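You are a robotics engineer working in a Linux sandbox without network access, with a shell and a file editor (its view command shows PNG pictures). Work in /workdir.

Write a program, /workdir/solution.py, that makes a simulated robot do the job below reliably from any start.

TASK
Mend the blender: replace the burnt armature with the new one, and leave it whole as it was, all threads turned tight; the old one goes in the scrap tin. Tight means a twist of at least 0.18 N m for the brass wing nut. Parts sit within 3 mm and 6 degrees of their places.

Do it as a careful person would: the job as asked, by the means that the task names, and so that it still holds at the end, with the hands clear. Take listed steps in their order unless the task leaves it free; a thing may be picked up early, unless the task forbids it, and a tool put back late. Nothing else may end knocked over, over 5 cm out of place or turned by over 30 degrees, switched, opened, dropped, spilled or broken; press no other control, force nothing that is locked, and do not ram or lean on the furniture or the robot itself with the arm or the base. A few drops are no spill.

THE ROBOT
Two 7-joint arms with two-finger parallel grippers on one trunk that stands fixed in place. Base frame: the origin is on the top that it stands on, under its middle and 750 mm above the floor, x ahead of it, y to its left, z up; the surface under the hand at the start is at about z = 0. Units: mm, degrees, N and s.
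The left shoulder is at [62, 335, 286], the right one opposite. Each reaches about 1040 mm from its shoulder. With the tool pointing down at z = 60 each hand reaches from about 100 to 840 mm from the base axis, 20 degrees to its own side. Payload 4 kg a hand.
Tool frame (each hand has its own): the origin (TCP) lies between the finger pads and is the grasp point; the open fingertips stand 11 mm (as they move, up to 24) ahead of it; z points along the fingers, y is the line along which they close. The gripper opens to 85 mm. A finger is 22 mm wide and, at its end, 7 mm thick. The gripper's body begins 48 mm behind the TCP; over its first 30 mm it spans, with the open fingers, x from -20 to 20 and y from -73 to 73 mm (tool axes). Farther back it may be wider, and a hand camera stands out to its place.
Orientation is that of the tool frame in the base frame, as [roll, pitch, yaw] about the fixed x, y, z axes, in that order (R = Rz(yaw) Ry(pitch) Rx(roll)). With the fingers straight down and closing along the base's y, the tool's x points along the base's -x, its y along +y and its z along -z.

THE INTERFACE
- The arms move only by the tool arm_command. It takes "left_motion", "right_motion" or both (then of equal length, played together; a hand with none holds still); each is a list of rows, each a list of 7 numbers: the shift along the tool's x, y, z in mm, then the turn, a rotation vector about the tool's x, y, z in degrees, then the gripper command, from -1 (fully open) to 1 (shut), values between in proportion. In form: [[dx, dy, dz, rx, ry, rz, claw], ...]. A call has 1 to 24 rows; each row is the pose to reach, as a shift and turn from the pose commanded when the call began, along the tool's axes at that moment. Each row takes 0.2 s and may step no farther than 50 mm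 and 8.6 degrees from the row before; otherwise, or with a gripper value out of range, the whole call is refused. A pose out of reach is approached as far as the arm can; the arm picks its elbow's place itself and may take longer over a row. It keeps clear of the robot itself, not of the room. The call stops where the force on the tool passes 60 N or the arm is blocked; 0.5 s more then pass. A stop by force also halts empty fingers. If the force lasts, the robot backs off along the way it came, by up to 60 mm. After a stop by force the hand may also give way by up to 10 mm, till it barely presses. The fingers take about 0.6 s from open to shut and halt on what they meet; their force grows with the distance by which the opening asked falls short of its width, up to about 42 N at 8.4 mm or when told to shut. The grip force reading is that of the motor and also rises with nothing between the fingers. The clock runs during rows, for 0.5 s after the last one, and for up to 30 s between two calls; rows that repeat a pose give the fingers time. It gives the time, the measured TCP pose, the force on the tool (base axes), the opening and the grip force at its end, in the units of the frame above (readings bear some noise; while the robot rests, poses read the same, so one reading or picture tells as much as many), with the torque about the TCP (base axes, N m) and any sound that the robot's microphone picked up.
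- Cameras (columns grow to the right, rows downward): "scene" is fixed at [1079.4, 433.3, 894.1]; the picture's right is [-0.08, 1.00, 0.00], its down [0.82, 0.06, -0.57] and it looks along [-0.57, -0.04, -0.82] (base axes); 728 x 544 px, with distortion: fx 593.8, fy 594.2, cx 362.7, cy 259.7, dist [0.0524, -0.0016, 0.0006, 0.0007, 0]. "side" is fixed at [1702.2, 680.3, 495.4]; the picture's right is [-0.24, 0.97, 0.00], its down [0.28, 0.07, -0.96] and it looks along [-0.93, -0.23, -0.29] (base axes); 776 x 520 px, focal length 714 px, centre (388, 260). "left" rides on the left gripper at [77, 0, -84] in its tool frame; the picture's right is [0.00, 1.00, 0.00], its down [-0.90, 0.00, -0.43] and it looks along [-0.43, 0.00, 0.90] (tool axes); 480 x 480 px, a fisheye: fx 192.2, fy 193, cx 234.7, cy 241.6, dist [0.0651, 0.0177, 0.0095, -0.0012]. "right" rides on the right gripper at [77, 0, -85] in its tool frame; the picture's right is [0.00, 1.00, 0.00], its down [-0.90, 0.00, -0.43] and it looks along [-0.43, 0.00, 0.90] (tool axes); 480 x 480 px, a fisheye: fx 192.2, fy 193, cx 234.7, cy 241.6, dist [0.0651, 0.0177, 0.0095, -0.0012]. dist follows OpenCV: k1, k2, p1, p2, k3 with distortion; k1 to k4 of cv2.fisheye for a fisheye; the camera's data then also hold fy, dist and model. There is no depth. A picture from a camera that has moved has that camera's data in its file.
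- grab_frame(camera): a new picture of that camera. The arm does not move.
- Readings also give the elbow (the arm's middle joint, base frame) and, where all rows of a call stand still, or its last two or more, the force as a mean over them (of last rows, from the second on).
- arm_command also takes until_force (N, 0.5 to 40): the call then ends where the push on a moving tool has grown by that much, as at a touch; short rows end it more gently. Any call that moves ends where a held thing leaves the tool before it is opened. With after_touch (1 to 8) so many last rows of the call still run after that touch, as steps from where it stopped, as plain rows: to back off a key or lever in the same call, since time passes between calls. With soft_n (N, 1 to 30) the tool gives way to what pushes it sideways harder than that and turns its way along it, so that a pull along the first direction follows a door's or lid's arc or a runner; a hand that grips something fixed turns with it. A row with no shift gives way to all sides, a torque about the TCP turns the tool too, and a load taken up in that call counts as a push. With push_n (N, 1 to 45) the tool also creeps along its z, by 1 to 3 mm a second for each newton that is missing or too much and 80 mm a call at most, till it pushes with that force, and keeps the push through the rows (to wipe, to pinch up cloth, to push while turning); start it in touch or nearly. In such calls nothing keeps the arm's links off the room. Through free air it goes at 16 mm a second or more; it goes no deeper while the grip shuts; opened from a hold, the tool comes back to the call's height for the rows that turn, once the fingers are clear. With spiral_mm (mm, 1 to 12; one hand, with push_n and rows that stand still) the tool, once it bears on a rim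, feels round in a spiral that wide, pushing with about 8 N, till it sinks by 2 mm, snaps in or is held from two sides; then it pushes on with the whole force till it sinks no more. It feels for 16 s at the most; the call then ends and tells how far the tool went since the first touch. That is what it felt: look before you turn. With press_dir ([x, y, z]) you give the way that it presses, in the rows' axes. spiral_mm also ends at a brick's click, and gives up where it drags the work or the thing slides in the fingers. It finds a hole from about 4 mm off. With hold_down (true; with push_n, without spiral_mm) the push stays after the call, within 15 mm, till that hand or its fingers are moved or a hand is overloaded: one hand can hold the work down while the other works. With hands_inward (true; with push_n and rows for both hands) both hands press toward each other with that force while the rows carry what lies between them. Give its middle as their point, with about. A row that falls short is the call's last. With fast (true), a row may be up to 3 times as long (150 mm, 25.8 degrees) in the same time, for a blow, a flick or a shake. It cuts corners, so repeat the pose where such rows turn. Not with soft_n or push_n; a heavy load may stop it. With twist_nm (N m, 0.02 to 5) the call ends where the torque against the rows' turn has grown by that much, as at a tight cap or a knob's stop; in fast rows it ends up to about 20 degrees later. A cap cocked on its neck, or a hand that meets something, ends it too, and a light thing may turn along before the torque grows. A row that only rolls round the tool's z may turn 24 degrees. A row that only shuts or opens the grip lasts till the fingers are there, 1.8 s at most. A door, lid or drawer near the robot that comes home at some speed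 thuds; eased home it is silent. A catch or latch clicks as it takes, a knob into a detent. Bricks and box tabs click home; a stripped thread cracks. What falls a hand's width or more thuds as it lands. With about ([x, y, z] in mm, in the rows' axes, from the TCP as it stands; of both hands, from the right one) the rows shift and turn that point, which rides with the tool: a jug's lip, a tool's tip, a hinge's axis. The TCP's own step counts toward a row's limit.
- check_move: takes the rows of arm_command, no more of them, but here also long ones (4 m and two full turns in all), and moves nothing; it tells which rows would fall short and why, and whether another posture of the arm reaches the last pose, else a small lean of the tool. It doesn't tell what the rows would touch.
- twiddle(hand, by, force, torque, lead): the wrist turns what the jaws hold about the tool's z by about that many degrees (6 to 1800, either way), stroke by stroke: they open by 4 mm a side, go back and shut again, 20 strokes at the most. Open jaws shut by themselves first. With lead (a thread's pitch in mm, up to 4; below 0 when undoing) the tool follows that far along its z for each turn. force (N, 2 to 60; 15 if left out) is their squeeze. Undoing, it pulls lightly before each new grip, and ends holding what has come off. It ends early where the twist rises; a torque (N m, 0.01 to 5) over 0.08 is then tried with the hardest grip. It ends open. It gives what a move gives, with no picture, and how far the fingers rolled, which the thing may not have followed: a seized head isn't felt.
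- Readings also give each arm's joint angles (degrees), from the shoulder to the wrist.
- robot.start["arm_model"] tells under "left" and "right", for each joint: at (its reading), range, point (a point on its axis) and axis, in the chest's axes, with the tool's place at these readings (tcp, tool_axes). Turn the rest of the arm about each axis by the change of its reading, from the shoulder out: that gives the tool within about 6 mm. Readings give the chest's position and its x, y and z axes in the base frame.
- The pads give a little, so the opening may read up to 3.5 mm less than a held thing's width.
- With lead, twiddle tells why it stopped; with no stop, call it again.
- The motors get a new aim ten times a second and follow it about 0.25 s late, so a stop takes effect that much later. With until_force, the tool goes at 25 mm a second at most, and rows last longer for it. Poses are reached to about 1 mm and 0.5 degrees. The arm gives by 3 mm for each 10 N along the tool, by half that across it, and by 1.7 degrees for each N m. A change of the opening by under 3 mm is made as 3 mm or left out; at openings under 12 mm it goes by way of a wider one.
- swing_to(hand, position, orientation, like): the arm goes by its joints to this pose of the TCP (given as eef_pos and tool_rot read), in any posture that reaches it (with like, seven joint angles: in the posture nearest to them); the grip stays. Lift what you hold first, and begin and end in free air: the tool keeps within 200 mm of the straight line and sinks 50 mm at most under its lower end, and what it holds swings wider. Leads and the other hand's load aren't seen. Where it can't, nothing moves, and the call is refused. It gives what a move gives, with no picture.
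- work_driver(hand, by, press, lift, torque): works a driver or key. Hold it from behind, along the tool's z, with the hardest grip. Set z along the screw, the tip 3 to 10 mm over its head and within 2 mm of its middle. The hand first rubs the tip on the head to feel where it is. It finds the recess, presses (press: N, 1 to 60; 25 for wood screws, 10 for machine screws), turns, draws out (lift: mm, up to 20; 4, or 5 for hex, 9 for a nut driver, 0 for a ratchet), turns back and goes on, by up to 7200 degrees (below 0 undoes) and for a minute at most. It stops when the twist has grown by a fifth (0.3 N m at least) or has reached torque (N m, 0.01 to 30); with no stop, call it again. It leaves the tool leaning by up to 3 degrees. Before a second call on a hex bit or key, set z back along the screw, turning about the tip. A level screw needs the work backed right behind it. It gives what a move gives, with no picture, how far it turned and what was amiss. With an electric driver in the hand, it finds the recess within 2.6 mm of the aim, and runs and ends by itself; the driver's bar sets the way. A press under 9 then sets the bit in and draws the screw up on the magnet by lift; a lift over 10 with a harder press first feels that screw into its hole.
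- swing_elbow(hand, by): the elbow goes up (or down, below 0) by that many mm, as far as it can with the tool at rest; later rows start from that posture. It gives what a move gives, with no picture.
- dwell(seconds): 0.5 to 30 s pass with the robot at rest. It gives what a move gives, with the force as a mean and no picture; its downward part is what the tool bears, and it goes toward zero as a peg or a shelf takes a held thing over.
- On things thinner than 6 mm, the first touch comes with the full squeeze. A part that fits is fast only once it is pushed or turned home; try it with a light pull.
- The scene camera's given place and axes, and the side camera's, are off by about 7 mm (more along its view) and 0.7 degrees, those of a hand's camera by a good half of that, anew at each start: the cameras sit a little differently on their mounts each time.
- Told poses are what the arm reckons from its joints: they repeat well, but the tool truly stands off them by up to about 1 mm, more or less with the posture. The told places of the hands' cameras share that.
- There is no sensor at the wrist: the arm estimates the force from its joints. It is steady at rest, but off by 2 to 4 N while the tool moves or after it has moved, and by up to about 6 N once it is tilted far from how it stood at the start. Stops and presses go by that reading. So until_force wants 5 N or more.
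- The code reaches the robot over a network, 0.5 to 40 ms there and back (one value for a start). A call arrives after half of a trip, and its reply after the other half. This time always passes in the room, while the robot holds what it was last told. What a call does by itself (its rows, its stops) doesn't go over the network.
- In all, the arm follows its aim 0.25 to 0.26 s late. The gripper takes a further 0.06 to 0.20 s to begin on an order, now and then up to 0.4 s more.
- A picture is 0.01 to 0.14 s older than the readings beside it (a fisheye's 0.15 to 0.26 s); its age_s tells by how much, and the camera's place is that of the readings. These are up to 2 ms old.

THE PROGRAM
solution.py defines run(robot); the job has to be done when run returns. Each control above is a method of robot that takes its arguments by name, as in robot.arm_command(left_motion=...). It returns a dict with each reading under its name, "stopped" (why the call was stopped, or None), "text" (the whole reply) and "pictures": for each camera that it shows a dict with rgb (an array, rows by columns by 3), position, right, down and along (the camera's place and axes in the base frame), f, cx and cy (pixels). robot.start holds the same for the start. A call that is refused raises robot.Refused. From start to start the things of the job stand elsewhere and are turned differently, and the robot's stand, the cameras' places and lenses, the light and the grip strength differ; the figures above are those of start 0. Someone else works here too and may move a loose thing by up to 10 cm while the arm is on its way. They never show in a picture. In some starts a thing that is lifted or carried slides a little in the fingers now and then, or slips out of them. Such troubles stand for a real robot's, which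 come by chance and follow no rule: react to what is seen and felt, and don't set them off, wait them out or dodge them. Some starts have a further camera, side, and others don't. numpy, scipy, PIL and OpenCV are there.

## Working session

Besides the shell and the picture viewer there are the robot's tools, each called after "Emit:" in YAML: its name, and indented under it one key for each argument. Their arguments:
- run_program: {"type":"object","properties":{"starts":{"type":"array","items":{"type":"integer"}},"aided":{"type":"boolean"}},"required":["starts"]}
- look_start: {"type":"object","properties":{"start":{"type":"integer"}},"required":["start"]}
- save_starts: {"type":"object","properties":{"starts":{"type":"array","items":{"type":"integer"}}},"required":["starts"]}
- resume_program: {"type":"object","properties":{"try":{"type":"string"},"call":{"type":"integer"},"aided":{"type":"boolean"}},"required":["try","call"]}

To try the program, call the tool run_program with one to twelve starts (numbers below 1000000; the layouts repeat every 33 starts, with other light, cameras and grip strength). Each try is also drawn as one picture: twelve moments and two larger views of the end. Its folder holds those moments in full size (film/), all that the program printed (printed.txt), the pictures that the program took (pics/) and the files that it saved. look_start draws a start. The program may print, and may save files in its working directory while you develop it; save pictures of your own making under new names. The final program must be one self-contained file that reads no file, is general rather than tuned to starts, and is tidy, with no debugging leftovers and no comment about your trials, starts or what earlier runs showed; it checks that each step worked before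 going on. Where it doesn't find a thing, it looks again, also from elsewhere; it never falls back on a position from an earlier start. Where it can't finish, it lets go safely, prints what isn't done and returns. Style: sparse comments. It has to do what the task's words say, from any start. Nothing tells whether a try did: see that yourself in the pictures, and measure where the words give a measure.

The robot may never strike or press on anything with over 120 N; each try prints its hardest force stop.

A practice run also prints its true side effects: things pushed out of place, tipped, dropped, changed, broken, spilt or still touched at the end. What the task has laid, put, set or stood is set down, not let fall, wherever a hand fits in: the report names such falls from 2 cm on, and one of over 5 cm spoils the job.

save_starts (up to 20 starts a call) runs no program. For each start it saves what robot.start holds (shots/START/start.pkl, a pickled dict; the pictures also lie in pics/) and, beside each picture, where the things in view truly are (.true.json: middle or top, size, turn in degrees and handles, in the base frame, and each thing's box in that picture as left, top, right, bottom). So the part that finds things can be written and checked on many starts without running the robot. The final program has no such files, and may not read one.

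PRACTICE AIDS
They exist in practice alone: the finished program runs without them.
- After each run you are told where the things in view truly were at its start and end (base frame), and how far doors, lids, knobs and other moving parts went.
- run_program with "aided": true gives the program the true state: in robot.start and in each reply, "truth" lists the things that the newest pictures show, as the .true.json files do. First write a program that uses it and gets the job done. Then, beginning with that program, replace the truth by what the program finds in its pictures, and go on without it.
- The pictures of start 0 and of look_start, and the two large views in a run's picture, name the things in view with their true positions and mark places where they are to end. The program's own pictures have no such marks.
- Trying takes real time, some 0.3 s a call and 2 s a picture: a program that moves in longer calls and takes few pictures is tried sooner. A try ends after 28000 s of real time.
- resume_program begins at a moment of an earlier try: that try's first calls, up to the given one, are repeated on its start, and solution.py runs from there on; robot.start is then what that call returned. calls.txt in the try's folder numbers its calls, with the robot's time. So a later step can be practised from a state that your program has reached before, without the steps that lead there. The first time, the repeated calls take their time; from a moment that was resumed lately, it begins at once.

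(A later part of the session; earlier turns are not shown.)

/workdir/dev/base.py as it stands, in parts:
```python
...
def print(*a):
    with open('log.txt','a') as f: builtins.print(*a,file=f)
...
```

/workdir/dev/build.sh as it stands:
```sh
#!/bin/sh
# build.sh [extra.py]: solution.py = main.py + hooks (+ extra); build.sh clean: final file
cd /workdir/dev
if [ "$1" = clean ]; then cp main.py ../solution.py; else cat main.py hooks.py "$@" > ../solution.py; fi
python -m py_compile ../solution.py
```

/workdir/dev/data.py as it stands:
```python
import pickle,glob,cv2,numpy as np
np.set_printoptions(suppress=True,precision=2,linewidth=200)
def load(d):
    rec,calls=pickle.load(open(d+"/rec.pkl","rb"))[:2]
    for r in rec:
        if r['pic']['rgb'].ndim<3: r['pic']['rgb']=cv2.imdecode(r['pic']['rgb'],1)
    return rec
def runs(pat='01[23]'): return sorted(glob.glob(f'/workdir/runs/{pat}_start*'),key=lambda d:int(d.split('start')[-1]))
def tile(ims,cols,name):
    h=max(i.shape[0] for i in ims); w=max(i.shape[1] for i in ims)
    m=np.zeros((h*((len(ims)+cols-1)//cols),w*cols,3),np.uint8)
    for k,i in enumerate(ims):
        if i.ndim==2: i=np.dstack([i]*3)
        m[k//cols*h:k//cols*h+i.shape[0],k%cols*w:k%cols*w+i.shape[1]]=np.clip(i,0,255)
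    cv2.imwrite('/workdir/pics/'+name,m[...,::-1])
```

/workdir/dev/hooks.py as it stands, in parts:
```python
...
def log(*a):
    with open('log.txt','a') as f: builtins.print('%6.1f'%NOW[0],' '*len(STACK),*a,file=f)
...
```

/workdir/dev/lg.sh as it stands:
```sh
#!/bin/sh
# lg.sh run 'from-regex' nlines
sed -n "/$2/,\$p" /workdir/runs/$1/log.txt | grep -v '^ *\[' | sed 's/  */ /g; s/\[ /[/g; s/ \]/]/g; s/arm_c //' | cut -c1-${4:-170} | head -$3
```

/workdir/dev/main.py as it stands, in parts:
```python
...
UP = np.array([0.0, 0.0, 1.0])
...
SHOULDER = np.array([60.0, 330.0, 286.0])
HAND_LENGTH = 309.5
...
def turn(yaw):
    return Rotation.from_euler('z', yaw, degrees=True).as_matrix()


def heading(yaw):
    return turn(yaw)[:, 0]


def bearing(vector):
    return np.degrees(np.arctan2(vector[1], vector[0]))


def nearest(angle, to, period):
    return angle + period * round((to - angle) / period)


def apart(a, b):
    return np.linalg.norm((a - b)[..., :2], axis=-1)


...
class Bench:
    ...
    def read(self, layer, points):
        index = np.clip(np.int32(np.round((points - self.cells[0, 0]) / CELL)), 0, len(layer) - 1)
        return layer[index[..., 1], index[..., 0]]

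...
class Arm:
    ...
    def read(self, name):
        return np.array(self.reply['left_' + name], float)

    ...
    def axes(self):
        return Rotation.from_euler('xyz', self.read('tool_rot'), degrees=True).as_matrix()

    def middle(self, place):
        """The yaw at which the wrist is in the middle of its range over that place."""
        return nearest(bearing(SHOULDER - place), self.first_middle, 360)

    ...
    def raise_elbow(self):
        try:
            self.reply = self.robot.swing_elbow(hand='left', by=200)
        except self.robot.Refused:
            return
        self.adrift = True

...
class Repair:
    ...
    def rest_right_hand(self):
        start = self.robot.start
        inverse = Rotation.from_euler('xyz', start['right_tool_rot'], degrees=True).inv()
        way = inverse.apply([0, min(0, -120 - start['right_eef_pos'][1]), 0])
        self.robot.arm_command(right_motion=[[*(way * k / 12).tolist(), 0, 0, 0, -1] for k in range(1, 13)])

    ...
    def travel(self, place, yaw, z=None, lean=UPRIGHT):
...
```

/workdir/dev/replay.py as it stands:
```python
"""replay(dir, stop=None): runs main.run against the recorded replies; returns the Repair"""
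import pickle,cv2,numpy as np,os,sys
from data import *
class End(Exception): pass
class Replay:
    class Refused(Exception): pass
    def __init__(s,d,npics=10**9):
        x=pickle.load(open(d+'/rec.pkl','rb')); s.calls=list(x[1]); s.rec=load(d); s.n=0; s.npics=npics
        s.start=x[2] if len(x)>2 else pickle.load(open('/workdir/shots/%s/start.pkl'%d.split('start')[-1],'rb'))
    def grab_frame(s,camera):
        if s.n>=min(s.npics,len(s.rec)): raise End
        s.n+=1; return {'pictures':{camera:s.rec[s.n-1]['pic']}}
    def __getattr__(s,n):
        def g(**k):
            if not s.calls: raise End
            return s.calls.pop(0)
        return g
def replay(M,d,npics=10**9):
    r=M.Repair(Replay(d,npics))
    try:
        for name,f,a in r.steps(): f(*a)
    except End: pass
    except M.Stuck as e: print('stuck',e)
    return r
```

```bash
cd /workdir/dev && cat > t45.py <<'EOF'
from data import *
from main import *
import sys
M=np.array([595,494,0.])
def v(p): return ((np.array(p)-M)@turn(45))[1]
for d in runs(sys.argv[1]):
    calls=[c for c in pickle.load(open(d+'/rec.pkl','rb'))[1] if 'left_elbow' in c]
    V=np.array([v(c['left_elbow']) for c in calls]); i=V.argmax(); c=calls[i]
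    print(d[-10:],'max v %.0f'%V.max(),'p50 %.0f'%np.median(V),'tcp',np.round(c['left_eef_pos']),'elbow',np.round(c['left_elbow']),'bear %.0f r %.0f'%(bearing(c['left_eef_pos']-SHOULDER),apart(c['left_eef_pos'],SHOULDER)))
    for i,c in enumerate(calls):
        if 'leant' in c['text']:
            for c in calls[i-1:i+1]: print('    t',c['t'],'tcp',np.round(c['left_eef_pos']),'elbow',np.round(c['left_elbow']),'v %.0f'%v(c['left_elbow']),np.round(c['left_joint angles']),'LEANT' if 'leant' in c['text'] else '')
EOF
python t45.py 022; python t45.py 023
```

```text
22_start17 max v 305 p50 32 tcp [570. 471. 154.] elbow [297. 627. 467.] bear 15 r 529
22_start22 max v 304 p50 35 tcp [571. 470. 154.] elbow [298. 627. 466.] bear 15 r 530
22_start24 max v 380 p50 241 tcp [692. 657. 164.] elbow [221. 657. 496.] bear 27 r 711
22_start25 max v 303 p50 32 tcp [571. 471. 154.] elbow [298. 626. 469.] bear 15 r 530
22_start30 max v 306 p50 17 tcp [571. 470. 152.] elbow [298. 629. 463.] bear 15 r 530
2_start100 max v 333 p50 18 tcp [285. 368. 200.] elbow [ 37. 407. 699.] bear 10 r 228
2_start103 max v 303 p50 22 tcp [570. 470. 154.] elbow [298. 626. 467.] bear 15 r 529
2_start104 max v 305 p50 37 tcp [570. 470. 154.] elbow [297. 627. 468.] bear 15 r 529
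2_start108 max v 303 p50 28 tcp [571. 471. 154.] elbow [298. 626. 468.] bear 15 r 530
2_start109 max v 304 p50 44 tcp [571. 471. 154.] elbow [297. 625. 469.] bear 15 r 530
2_start110 max v 306 p50 15 tcp [571. 470. 151.] elbow [297. 628. 466.] bear 15 r 529
2_start111 max v 306 p50 20 tcp [570. 471. 154.] elbow [297. 629. 463.] bear 15 r 530
023_start0 max v 304 p50 14 tcp [571. 471. 154.] elbow [299. 628. 462.] bear 15 r 530
023_start1 max v 426 p50 133 tcp [472. 542.  82.] elbow [205. 706. 409.] bear 27 r 464
023_start2 max v 305 p50 18 tcp [571. 470. 156.] elbow [298. 628. 465.] bear 15 r 530
023_start3 max v 451 p50 18 tcp [404. 582.  76.] elbow [134. 671. 521.] bear 36 r 427
023_start4 max v 315 p50 44 tcp [401. 508.  76.] elbow [198. 542. 623.] bear 28 r 385
023_start5 max v 306 p50 33 tcp [570. 470. 154.] elbow [298. 629. 462.] bear 15 r 529
023_start6 max v 420 p50 202 tcp [412. 467. 106.] elbow [192. 685. 469.] bear 21 r 378
023_start7 max v 465 p50 84 tcp [273. 400. 241.] elbow [ 39. 596. 611.] bear 18 r 224
    t 1513.7 tcp [325. 400. 200.] elbow [109.  96. 632.] v 62 [  80.   34.   53.  138.   41.   47. -141.] 
    t 1517.9 tcp [273. 400. 241.] elbow [ 39. 596. 611.] v 465 [ 84. -40.  59. 128.  35.  79. -58.] LEANT
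    t 1517.9 tcp [273. 400. 241.] elbow [ 39. 596. 611.] v 465 [ 84. -40.  59. 128.  35.  79. -58.] LEANT
    t 1518.9 tcp [273. 397. 240.] elbow [ 37. 592. 615.] v 464 [ 83. -39.  60. 128.  34.  78. -56.] LEANT
    t 2197.7 tcp [425. 581. 240.] elbow [116. 610. 595.] v 421 [ 99. -44.  99.  94.  44.  81. -39.] 
    t 2222.4 tcp [363. 565. 293.] elbow [ 51. 601. 608.] v 460 [ 86. -41.  83.  98.  41.  88. -20.] LEANT
    t 2222.4 tcp [363. 565. 293.] elbow [ 51. 601. 608.] v 460 [ 86. -41.  83.  98.  41.  88. -20.] LEANT
    t 2223.5 tcp [364. 564. 294.] elbow [ 51. 601. 608.] v 460 [ 86. -41.  83.  98.  41.  88. -20.] LEANT
    t 2223.5 tcp [364. 564. 294.] elbow [ 51. 601. 608.] v 460 [ 86. -41.  83.  98.  41.  88. -20.] LEANT
    t 2224.2 tcp [364. 564. 294.] elbow [ 51. 601. 608.] v 460 [ 86. -41.  83.  98.  41.  88. -20.] LEANT
    t 2224.2 tcp [364. 564. 294.] elbow [ 51. 601. 608.] v 460 [ 86. -41.  83.  98.  41.  88. -20.] LEANT
    t 2224.9 tcp [363. 565. 300.] elbow [ 50. 600. 608.] v 460 [ 86. -41.  83.  97.  41.  89. -20.] LEANT
    t 2224.9 tcp [363. 565. 300.] elbow [ 50. 600. 608.] v 460 [ 86. -41.  83.  97.  41.  89. -20.] LEANT
    t 2225.6 tcp [363. 565. 300.] elbow [ 50. 600. 609.] v 460 [ 86. -41.  83.  97.  41.  89. -20.] LEANT
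    t 2225.6 tcp [363. 565. 300.] elbow [ 50. 600. 609.] v 460 [ 86. -41.  83.  97.  41.  89. -20.] LEANT
    t 2226.3 tcp [363. 565. 300.] elbow [ 50. 598. 611.] v 459 [ 86. -40.  83.  97.  40.  89. -19.] LEANT
```

```bash
cd /workdir/dev && cat > t46.py <<'EOF'
from data import *
from main import *
import sys
def series(d):
    calls=[c for c in pickle.load(open(d+'/rec.pkl','rb'))[1] if 'left_elbow' in c]
    out=[]
    for c in calls:
        R=Rotation.from_euler('xyz',c['left_tool_rot'],degrees=True).as_matrix(); p=np.array(c['left_eef_pos']); w=p-HAND_LENGTH*R[:,2]-SHOULDER
        a=w/np.linalg.norm(w); up=UP-a*a[2]; up/=np.linalg.norm(up); side=np.cross(up,a); e=np.array(c['left_elbow'])-SHOULDER
        out.append([c['t'],np.degrees(np.arctan2(e@side,e@up)),nearest(bearing(-R[:,0])-bearing(SHOULDER-p),0,360),c['left_joint angles'][6],bearing(p-SHOULDER),apart(p,SHOULDER),np.degrees(np.arccos(-R[2,2])),*c['left_joint angles'][:6]])
    return np.array(out)
if __name__=='__main__':
  ims=[]
  for d in sys.argv[1:]:
    S=series('/workdir/runs/'+d); im=np.full((330,1500,3),255,np.uint8)
    for y in (-135,-90,-45,0,45,90,135): cv2.line(im,(0,165-y),(1500,165-y),(200,200,200) if y else (0,0,0))
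    for k,col in ((2,(120,200,120)),(4,(0,0,255)),(1,(255,0,0))):
        cv2.polylines(im,[np.int32(np.c_[np.arange(len(S))*1500/len(S),165-S[:,k]])],False,col,1)
    ims.append(im)
  tile(ims,1,'sw.png')
  st=pickle.load(open('/workdir/runs/'+d+'/rec.pkl','rb'))[2]; print([j['range'] for j in st['arm_model']['left']['joints']] if 'joints' in st['arm_model']['left'] else st['arm_model']['left'])
EOF
python t46.py 022_start17 022_start24 023_start7
```

```text
{'at': [9.34, 9.38, 39.67, 81.47, -5.94, 91.29, -150.22], 'range': [[-175.0, 175.0], [-126.0, 126.0], [-175.0, 175.0], [2.0, 145.0], [-175.0, 175.0], [-117.0, 117.0], [-175.0, 175.0]], 'point': [[60.0, 330.0, -128.3], [60.9, 335.3, 0.0], [95.7, 336.0, 207.6], [132.7, 325.0, 414.5], [316.7, 423.1, 418.5], [408.7, 475.6, 420.9], [408.7, 475.5, 253.4]], 'axis': [[0.0, 0.0, -1.0], [0.1623, 0.9867, 0.0], [0.1608, -0.0265, 0.9866], [-0.4965, 0.8618, 0.104], [0.8674, 0.4971, 0.0223], [-0.4972, 0.8676, 0.0006], [-0.0005, 0.0004, -1.0]], 'slides': [False, False, False, False, False, False, False], 'tcp': [408.6, 475.6, 111.4], 'tool_axes': [[-1.0, -0.0007, 0.0005], [-0.0007, 1.0, 0.0004], [-0.0005, 0.0004, -1.0]]}
```

View /workdir/pics/sw.png

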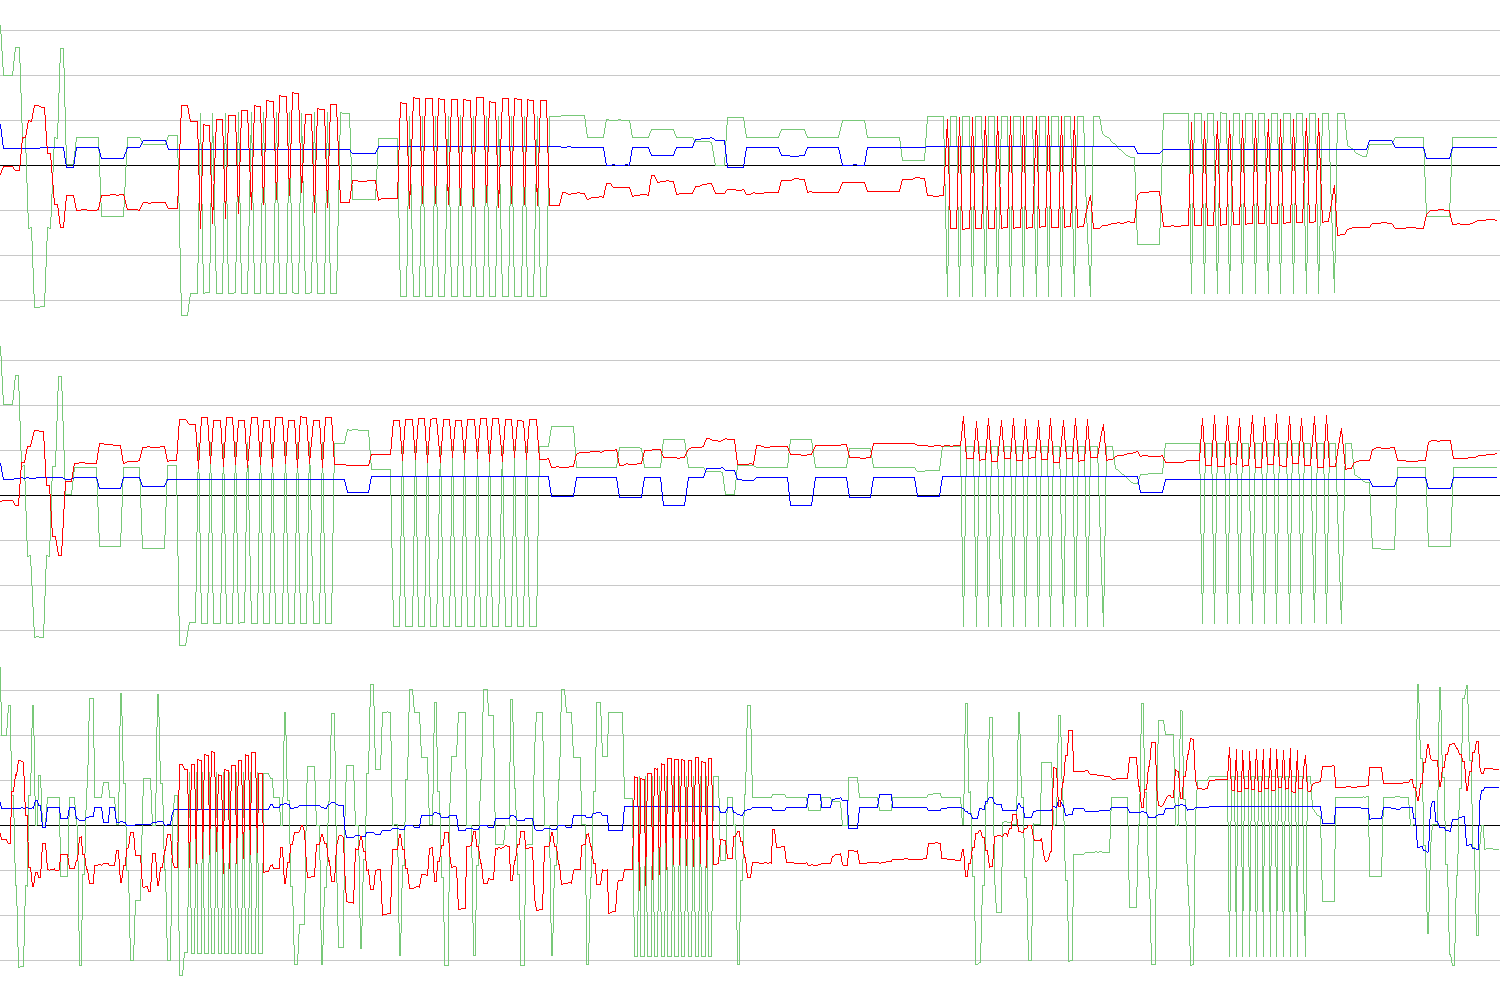

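```bash
cd /workdir && cat > dev/x6.py <<'EOF'

def swivel(arm):
    w=arm.position-HAND_LENGTH*arm.axes[:,2]-SHOULDER; a=w/np.linalg.norm(w); up=UP-a*a[2]; up/=np.linalg.norm(up); e=arm.read('elbow')-SHOULDER
    return np.degrees(np.arctan2(e@np.cross(up,a),e@up))
def vv(p): return ((np.array(p)-np.array([595,494,0.]))@turn(45))[1]
def trial(s):
    arm=s.arm; s.rest_right_hand()
    for policy in 'BA':
        rng=np.random.default_rng(1)
        for k in range(70):
            while True:
                r,b,y=rng.uniform(220,560),rng.uniform(-25,38),rng.choice([-140,-100,-50,0,0,50,100,140])
                p=SHOULDER+r*heading(b)
                if vv(p)<175: break
            s0=swivel(arm)
            if policy=='B' and abs(s0)>20: arm.raise_elbow()
            s1=swivel(arm); err=np.linalg.norm(arm.position-arm.aim.at)
            try: s.travel(p,arm.middle(p)+y,215)
            except Stuck: log('TEST stuck')
            log('TEST',policy,'r %.0f b %.0f y %d swivel %.0f %.0f %.0f v %.0f err %.1f'%(r,b,y,s0,s1,swivel(arm),vv(arm.read('elbow')),err),'LEANT' if 'leant' in arm.reply['text'] else '')
Repair.steps=lambda s:[('x',trial,(s,))]
EOF
dev/build.sh x6.py
```

```text
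(no output)
```

Emit:
run_program:
  starts: [7]
  aided: true

```text
start 7: the program ran to its end; ended at 594 s after 181 calls; force stops 0; side effects: none; picture: runs/025_start7/film.png
truly, at the start (base frame, mm): new armature middle [428.0, 310.0, 78.0], turned 58.0 degrees; cream cooling fan middle [595.0, 494.0, 106.0], turned 45.0 degrees; top bracket middle [595.0, 494.0, 108.0], turned 45.0 degrees; red water slinger middle [595.0, 494.0, 138.0], turned 45.0 degrees; black jar coupler middle [595.0, 494.0, 155.0], turned 45.0 degrees; brass wing nut middle [571.0, 470.0, 132.0], turned 45.0 degrees; brass wing nut middle [619.0, 518.0, 132.0], turned 45.0 degrees; burnt armature middle [595.0, 494.0, 90.0], turned 45.0 degrees; mixer tray top [771.0, 657.0, 4.0], turned 45.0 degrees; blender leaflet middle [437.0, 699.0, 133.0], turned 49.0 degrees; blender motor frame middle [595.0, 494.0, 69.0], turned 45.0 degrees; wooden armature block middle [428.0, 310.0, 12.0], turned 58.0 degrees
truly, at the end (base frame, mm): new armature middle [428.0, 310.0, 78.0], turned 58.0 degrees; cream cooling fan middle [595.0, 494.0, 106.0], turned 45.0 degrees; top bracket middle [595.0, 494.0, 108.0], turned 45.0 degrees; red water slinger middle [595.0, 494.0, 138.0], turned 45.0 degrees; black jar coupler middle [595.0, 494.0, 155.0], turned 45.0 degrees; brass wing nut middle [571.0, 470.0, 132.0], turned 45.0 degrees; brass wing nut middle [619.0, 518.0, 132.0], turned 45.0 degrees; burnt armature middle [595.0, 494.0, 90.0], turned 45.0 degrees; mixer tray top [771.0, 657.0, 4.0], turned 45.0 degrees; wooden armature block middle [428.0, 310.0, 12.0], turned 58.0 degrees; blender motor frame middle [595.0, 494.0, 69.0], turned 45.0 degrees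; blender leaflet middle [437.0, 699.0, 133.0], turned 49.0 degrees
The blender is mended.
```

```bash
cd /workdir && grep TEST runs/025_start7/log.txt | awk '{$1="";$2=""; if ($15>370 || /LEANT|stuck/) print}' | cut -c1-90; grep "TEST B" runs/025_start7/log.txt | awk '{print $5,$7,$9,"|",$11,$12,$13,"v",$15,"e",$17}' | head -40 | paste - - 
```

```text
543 -5 -100 | -8 -8 15 v 105 e 0.0	364 27 -50 | 15 15 1 v 236 e 0.4
407 -23 0 | 1 1 6 v 144 e 0.7	476 9 100 | 6 6 -10 v 113 e 1.1
488 -6 -50 | -10 -10 11 v 134 e 0.7	374 -17 0 | 11 11 5 v 179 e 0.7
289 -8 0 | 5 5 2 v 243 e 0.8	475 -7 0 | 2 2 5 v 123 e 0.3
553 36 0 | 5 5 -4 v 207 e 0.7	466 9 140 | -4 -4 -17 v 91 e 0.7
395 -18 0 | -17 -17 3 v 157 e 0.6	484 14 0 | 3 3 -2 v 151 e 0.2
532 -23 50 | -2 -2 -3 v 39 e 1.1	376 -21 0 | -3 -3 3 v 166 e 0.3
438 29 -100 | 3 3 2 v 226 e 0.9	308 28 0 | 2 2 -1 v 243 e 0.5
393 7 140 | -1 -1 -8 v 155 e 0.5	452 25 100 | -8 -8 -10 v 161 e 0.4
493 -13 -100 | -10 -10 23 v 129 e 0.8	518 5 100 | 23 8 -26 v 35 e 0.2
313 -25 100 | -26 -11 -1 v 210 e 0.2	465 28 50 | -1 -1 -11 v 163 e 0.1
316 -11 50 | -11 -11 -0 v 216 e 0.9	271 5 -50 | -0 -0 1 v 256 e 0.2
364 12 140 | 1 1 -8 v 175 e 0.3	228 17 0 | -8 -8 3 v 291 e 0.3
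501 31 140 | 3 3 -29 v 98 e 0.6	445 -10 50 | -29 -8 9 v 148 e 0.6
292 27 100 | 9 9 0 v 254 e 0.4	348 -5 -100 | 0 0 10 v 225 e 0.8
455 -14 0 | 10 10 6 v 126 e 0.3	222 -8 0 | 6 6 -0 v 290 e 0.6
363 -18 -50 | -0 -0 6 v 187 e 0.5	349 21 50 | 6 6 -3 v 213 e 0.7
442 2 140 | -3 -3 -9 v 117 e 0.3	435 26 100 | -9 -9 -9 v 171 e 0.7
336 9 100 | -9 -9 -3 v 209 e 1.0	559 -10 -100 | -3 -3 22 v 91 e 0.5
307 -20 140 | 22 3 -7 v 203 e 0.7	479 19 -50 | -7 -7 -9 v 141 e 0.6
```

```bash
cd /workdir && grep "TEST" runs/025_start7/log.txt | awk '{if ($13>25||$13<-35||$15>300) print $3,$5,$7,$9,"|",$11,$12,$13,"v",$15,"e",$17}' | paste - - | head -40; grep -c swing runs/025_start7/log.txt; grep swing runs/025_start7/log.txt | head -3 | cut -c1-250
```

```text
B 483 25 140 | -1 -1 -42 v 31 e 1.1	A 222 -8 0 | -9 -9 4 v 304 e 0.5
A 442 2 140 | -14 -14 -36 v 21 e 0.8	A 483 25 140 | -2 -2 -48 v 11 e 1.1
A 454 7 140 | -10 -10 -42 v -1 e 0.3	A 487 -6 140 | 0 0 -61 v -71 e 0.7
A 399 -16 100 | -61 -61 -47 v 11 e 0.7	A 548 0 50 | -47 -47 -44 v -34 e 0.3
A 469 -13 140 | -20 -20 -59 v -56 e 0.4	A 456 8 50 | -13 -13 -39 v 10 e 0.7
A 478 -2 100 | -26 -26 -50 v -40 e 0.5	A 550 -7 0 | -9 -9 -37 v -28 e 0.8
A 474 3 50 | -37 -37 -45 v -18 e 0.4	A 494 15 0 | -30 -30 -39 v 17 e 0.5
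A 372 -2 140 | -22 -22 -64 v -55 e 0.9	
8
  78.8  . #23 swing [540.5 219.7 215. ] y-293 F [-1.8 -0.8  0.6] Tz 0.02 w 85.2 g0  !! ['left hand out of reach, approached as far as the arm can: row 1']
  87.4  . #26 swing [576.3 372.6 214.8] y-76 F [2.3 1.5 0.9] Tz 0.0 w 85.2 g0  !! ['left hand out of reach, approached as far as the arm can: row 1']
 118.6  . #35 swing [490.3 586.8 215.5] y-9 F [ 0.1  1.1 -1. ] Tz 0.08 w 85.2 g0  !! ['left hand out of reach, approached as far as the arm can: row 1']
```

```bash
cd /workdir && dev/lg.sh 023_start7 '^ *1962.*DROP' 24 110 | grep -v "locate"; dev/lg.sh 023_start5 '^ *670.*DROP' 5 150;  dev/lg.sh 023_start4 '^ *76.*DROP' 14 110
```

```text
1962.8 DROP jar coupler put_on [594.6 494.1 200.]
1967.5 . #1078 [594.4 493.9 200.3] y-135 F [-0.4 -0.2 2.1] Tz 0.13 w 38.0 g0 !! ['hardest press of base, trunk
1967.5 > retrieve jar coupler
1969.6 . #1079 [594.4 493.9 200.3] y-135 F [-0.3 -0.1 2.1] Tz 0.13 w 47.6 g0 !! ['hardest press of base, trunk
1969.6 > lift_off jar coupler
1970.3 . #1080 [594.4 493.9 200.3] y-135 F [-0.4 -0.1 2.] Tz 0.13 w 47.6 g0 !! ['hardest press of base, trunk 
1971.0 . #1081 [594.4 493.9 200.3] y-135 F [-0.4 -0.2 2.1] Tz 0.13 w 47.6 g0 !! ['hardest press of base, trunk
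1972.0 . #1082 [594.4 493.9 200.3] y-135 F [-0.4 -0.2 2.] Tz 0.13 w 47.6 g0 !! ['hardest press of base, trunk 
1972.0 . pic 161
1972.0 = check_motor True
1974.1 . #1084 [596.6 491.8 170.1] y-136 F [3.8 -2.1 2.8] Tz 0.17 w 48.8 g3 !! ['hardest press of base, trunk 
1979.6 . #1085 [599.4 488.9 171.7] y-136 F [6.5 -5.4 3.] Tz 0.12 w 31.6 g25 !! ['hardest press of base, trunk 
1983.1 . #1086 [598.1 488.3 192.9] y-136 F [4.5 -7.5 -0.1] Tz 0.06 w 26.8 g18 !! ['hardest press of base, trun
1985.7 . #1087 [602.5 483.6 184.1] y-136 F [4.1 -2.3 1.1] Tz 0.08 w 25.2 g5 STOP !! ['hardest press of base, t
1987.0 . #1088 [602.7 483.6 183.8] y-136 F [0. 0.7 0.8] Tz 0.14 w 30.4 g0 !! ['hardest press of base, trunk or
1988.3 . #1089 [600.1 486.3 200.1] y-136 F [-0.2 0.7 -0.7] Tz 0.08 w 48.4 g0 !! ['hardest press of base, trunk
1988.3 = lift_off False
1989.8 . #1090 [593.4 496.6 259.6] y-135 F [-1. -0.6 -0.4] Tz 0.1 w 48.4 g0 !! ['heard: thud, thud', 'hardest 
1990.6 . #1091 swing [594.2 495.3 259.2] y-135 F [0.1 -1.7 1.1] Tz 0.15 w 48.4 g0 !! ['hardest press of base, 
1991.5 . #1092 [594.5 494.1 259.6] y-135 F [-1.1 0.8 1.] Tz 0.19 w 48.4 g0 !! ['hardest press of base, trunk o
1991.5 . pic 162
1991.5 = check_motor True
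1991.5 > stand_up jar coupler
1991.5 > find jar coupler
 670.2 DROP top bracket park [534.6 299.2 116.]
 672.0 . #397 [534.3 299.6 115.9] y-135 F [0.9 2.4 0.9] Tz 0.01 w 30.4 g0 !! ['heard: thud, thud']
 672.0 EXC park Slipped('a part has slipped out of the fingers')
 672.0 > retrieve top bracket
 673.9 . #398 [534.3 299.6 115.9] y-135 F [0.9 2.5 0.9] Tz 0.01 w 42.4 g0 !! ['heard: thud, thud, thud, thud']
 76.4 DROP jar coupler park [599.8 486. 200.]
 77.7 . #50 [604.9 477.4 201.6] y-150 F [-0.5 0.7 1.5] Tz -0.21 w 37.4 g1 
 77.7 EXC park Slipped('a part has slipped out of the fingers')
 77.7 > retrieve jar coupler
 79.6 . #51 [604.9 477.6 199.9] y-150 F [0. 0.4 -1.2] Tz 0.08 w 47.6 g0 
 79.6 > lift_off jar coupler
 80.3 . #52 [604.9 477.6 199.9] y-150 F [0. 0.4 -1.2] Tz 0.07 w 47.6 g0 
 81.7 . #53 [594.3 494.2 200.1] y-135 F [0.2 0.6 -0.5] Tz -0.03 w 47.6 g0 
 82.6 . #54 [594.5 494.1 200.3] y-135 F [0.1 0.6 -0.5] Tz -0.02 w 47.6 g0 
 82.6 . pic 13
 82.6 = check_motor True
 84.7 . #56 [596.8 491. 168.9] y-135 F [2. -4. -3.5] Tz -0.09 w 48.3 g2 
 90.2 . #57 [599.7 487.6 169.3] y-136 F [7.4 -6.4 -3.] Tz -0.15 w 31.8 g26 
 93.7 . #58 [598.8 488.3 192.2] y-136 F [6.6 -6.9 -3.9] Tz -0.18 w 26.9 g18 
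```

View /workdir/start0/pics/000_scene.png

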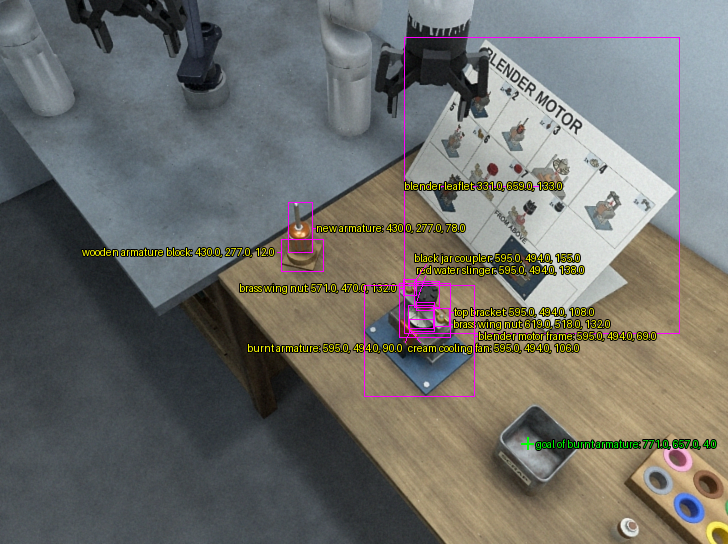

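```bash
cd /workdir/dev && cat t31.py | head -30; for s in 17 22 24 100 108; do grep "= touch" ../runs/022_start$s/log.txt | head -6 | sed 's/.*\[//; s/\].*//' | awk '{u=(($1-595)+($2-494))*0.707; v=(-($1-595)+($2-494))*0.707; printf "(%d,%d) ",u,v}'; echo; done
```

```text
from data import *
import main as M
from main import *
from t16 import view
from replay import replay
import pickle,os
if not os.path.exists('surveys.pkl'):
    S={}
    for d in runs('017')+runs('019')+runs('020'):
        rec=load(d); x=pickle.load(open(d+'/rec.pkl','rb'))
        T=[t for r in rec[:6] for t in (r['truth'] or []) if 'leaflet' in t['name']]
        high=[r for r in rec[:14] if abs(r['pose'][0][2]-340)<3][-4:]
        if T: S[d]=(high,rec[-1]['mount'],T[0])
    pickle.dump(S,open('surveys.pkl','wb'))
S=pickle.load(open('surveys.pkl','rb'))
if __name__=='__main__':
  print(len(S)); ims=[]
  for d in list(S)[::9][:2]:
    high,mount,t=S[d]
    for r in high:
        v=view(r,mount); im=r['pic']['rgb'].copy()
        q=np.array([[-210,-96,2],[210,-96,2],[210,96,265],[-210,96,265],[-210,-96,2]],float)
        P=np.concatenate([np.linspace(a,b,25) for a,b in zip(q,q[1:])])
        for p in v.pixels(at_height(t['centre'],0)+P@turn(t['yaw']).T): cv2.circle(im,tuple(np.int32(p)),1,(255,0,0),-1)
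        ims.append(im)
  tile(ims,4,'a.png')
  R=np.array([[*((np.array(t['centre'])-[595,494,0])@turn(45))[:2],t['yaw']-45] for _,_,t in S.values()]); print(R.min(0),R.max(0))
(-28,-112) (-88,110) (-141,29) (-162,92) (-229,-2) (-240,78) 
(0,113) (-31,-109) (-70,127) (-112,-91) (-155,77) (77,113) 
(-28,-111) (-141,1) (-116,-87) (-180,-65) (-250,-2) (-240,-111) 
(-20,114) (-140,1) (68,125) (-137,111) (-133,-76) (0,1) 
(-27,-113) (-140,7) (-119,-84) (-179,67) (-239,141) (-250,38) 
```

```bash
cd /workdir && dev/lg.sh 023_start0 '^ *696.*DROP' 400 200 | grep "FOUND\|plan_\|> seize\|touch\|check " | sed -n 5,16p; dev/lg.sh 023_start6 '^ *1012.*DROP' 400 200 | grep "FOUND\|plan_\|> seize\|touch\|check " | sed -n 1,12p
```

```text
 787.1 FOUND top bracket -80 [516. 576.5 0.] -61 TRUE []
 787.1 ? check left hand would fall short: row 8, 9, 10, 11, 12 (row 8: joint 6, 7 at its end (1 is at the shoulder); short by 2.0 mm and 94.0 degrees; another postu
 787.1 ? check left hand would fall short: row 8, 9, 10, 11, 12 (row 8: joint 6, 7 at its end (1 is at the shoulder); short by 3.0 mm and 96.0 degrees; another postu
 787.1 ? check left hand would fall short: row 8, 9, 10, 11, 12 (row 8: joint 6, 7 at its end (1 is at the shoulder); short by 2.0 mm and 94.0 degrees; another postu
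 787.1 ? check left hand would fall short: row 8, 9, 10, 11, 12 (row 8: joint 6, 7 at its end (1 is at the shoulder); short by 3.0 mm and 96.0 degrees; another postu
 787.1 ? check left hand would fall short: row 8, 9, 10, 11, 12 (row 8: joint 6, 7 at its end (1 is at the shoulder); short by 3.0 mm and 94.0 degrees; another postu
 787.1 ? check every row is in reach
 787.1 = plan_grip top bracket (-241.00,[-24. 7.1 0.])
 787.1 > seize top bracket -241.00 [-24. 7.1 0.]
 843.6 FOUND top bracket -80 [518.3 563.5 0.] -54 TRUE []
 843.6 ? check left hand would fall short: row 8, 9, 10, 11, 12 (row 8: joint 6, 7 at its end (1 is at the shoulder); short by 4.0 mm and 86.0 degrees; another postu
 843.6 ? check left hand would fall short: row 8, 9, 10, 11, 12 (row 8: joint 6, 7 at its end (1 is at the shoulder); short by 3.0 mm and 86.0 degrees; another postu
1055.5 FOUND top bracket -80 [604. 698.3 0.] -73 TRUE [([611.0, 675.0, 11.0], 80)]
1055.5 = plan_grip top bracket (-73.00,[0. -0. 0.])
1055.5 > seize top bracket -73.00 [0. -0. 0.]
1069.6 ? check every row is in reach
1084.3 = touch [599.4 646.1 24.8] 7.63
1122.7 FOUND top bracket -80 [599.9 648.6 0.] -251 TRUE [([591.0, 672.0, 11.0], 80)]
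1122.7 ? check left hand would fall short: row 8, 9, 10, 11, 12 (row 8: joint 7 at its end (1 is at the shoulder); short by 3.0 mm and 96.0 degrees; another posture 
1122.7 = plan_grip top bracket (-251.00,[0. -0. 0.])
1122.7 > seize top bracket -251.00 [0. -0. 0.]
1141.3 ? check every row is in reach
1151.2 = touch [599.4 646.1 24.8] 7.13
1188.5 FOUND top bracket -80 [599.9 648.1 0.] -250 TRUE [([591.0, 672.0, 11.0], 80)]
```

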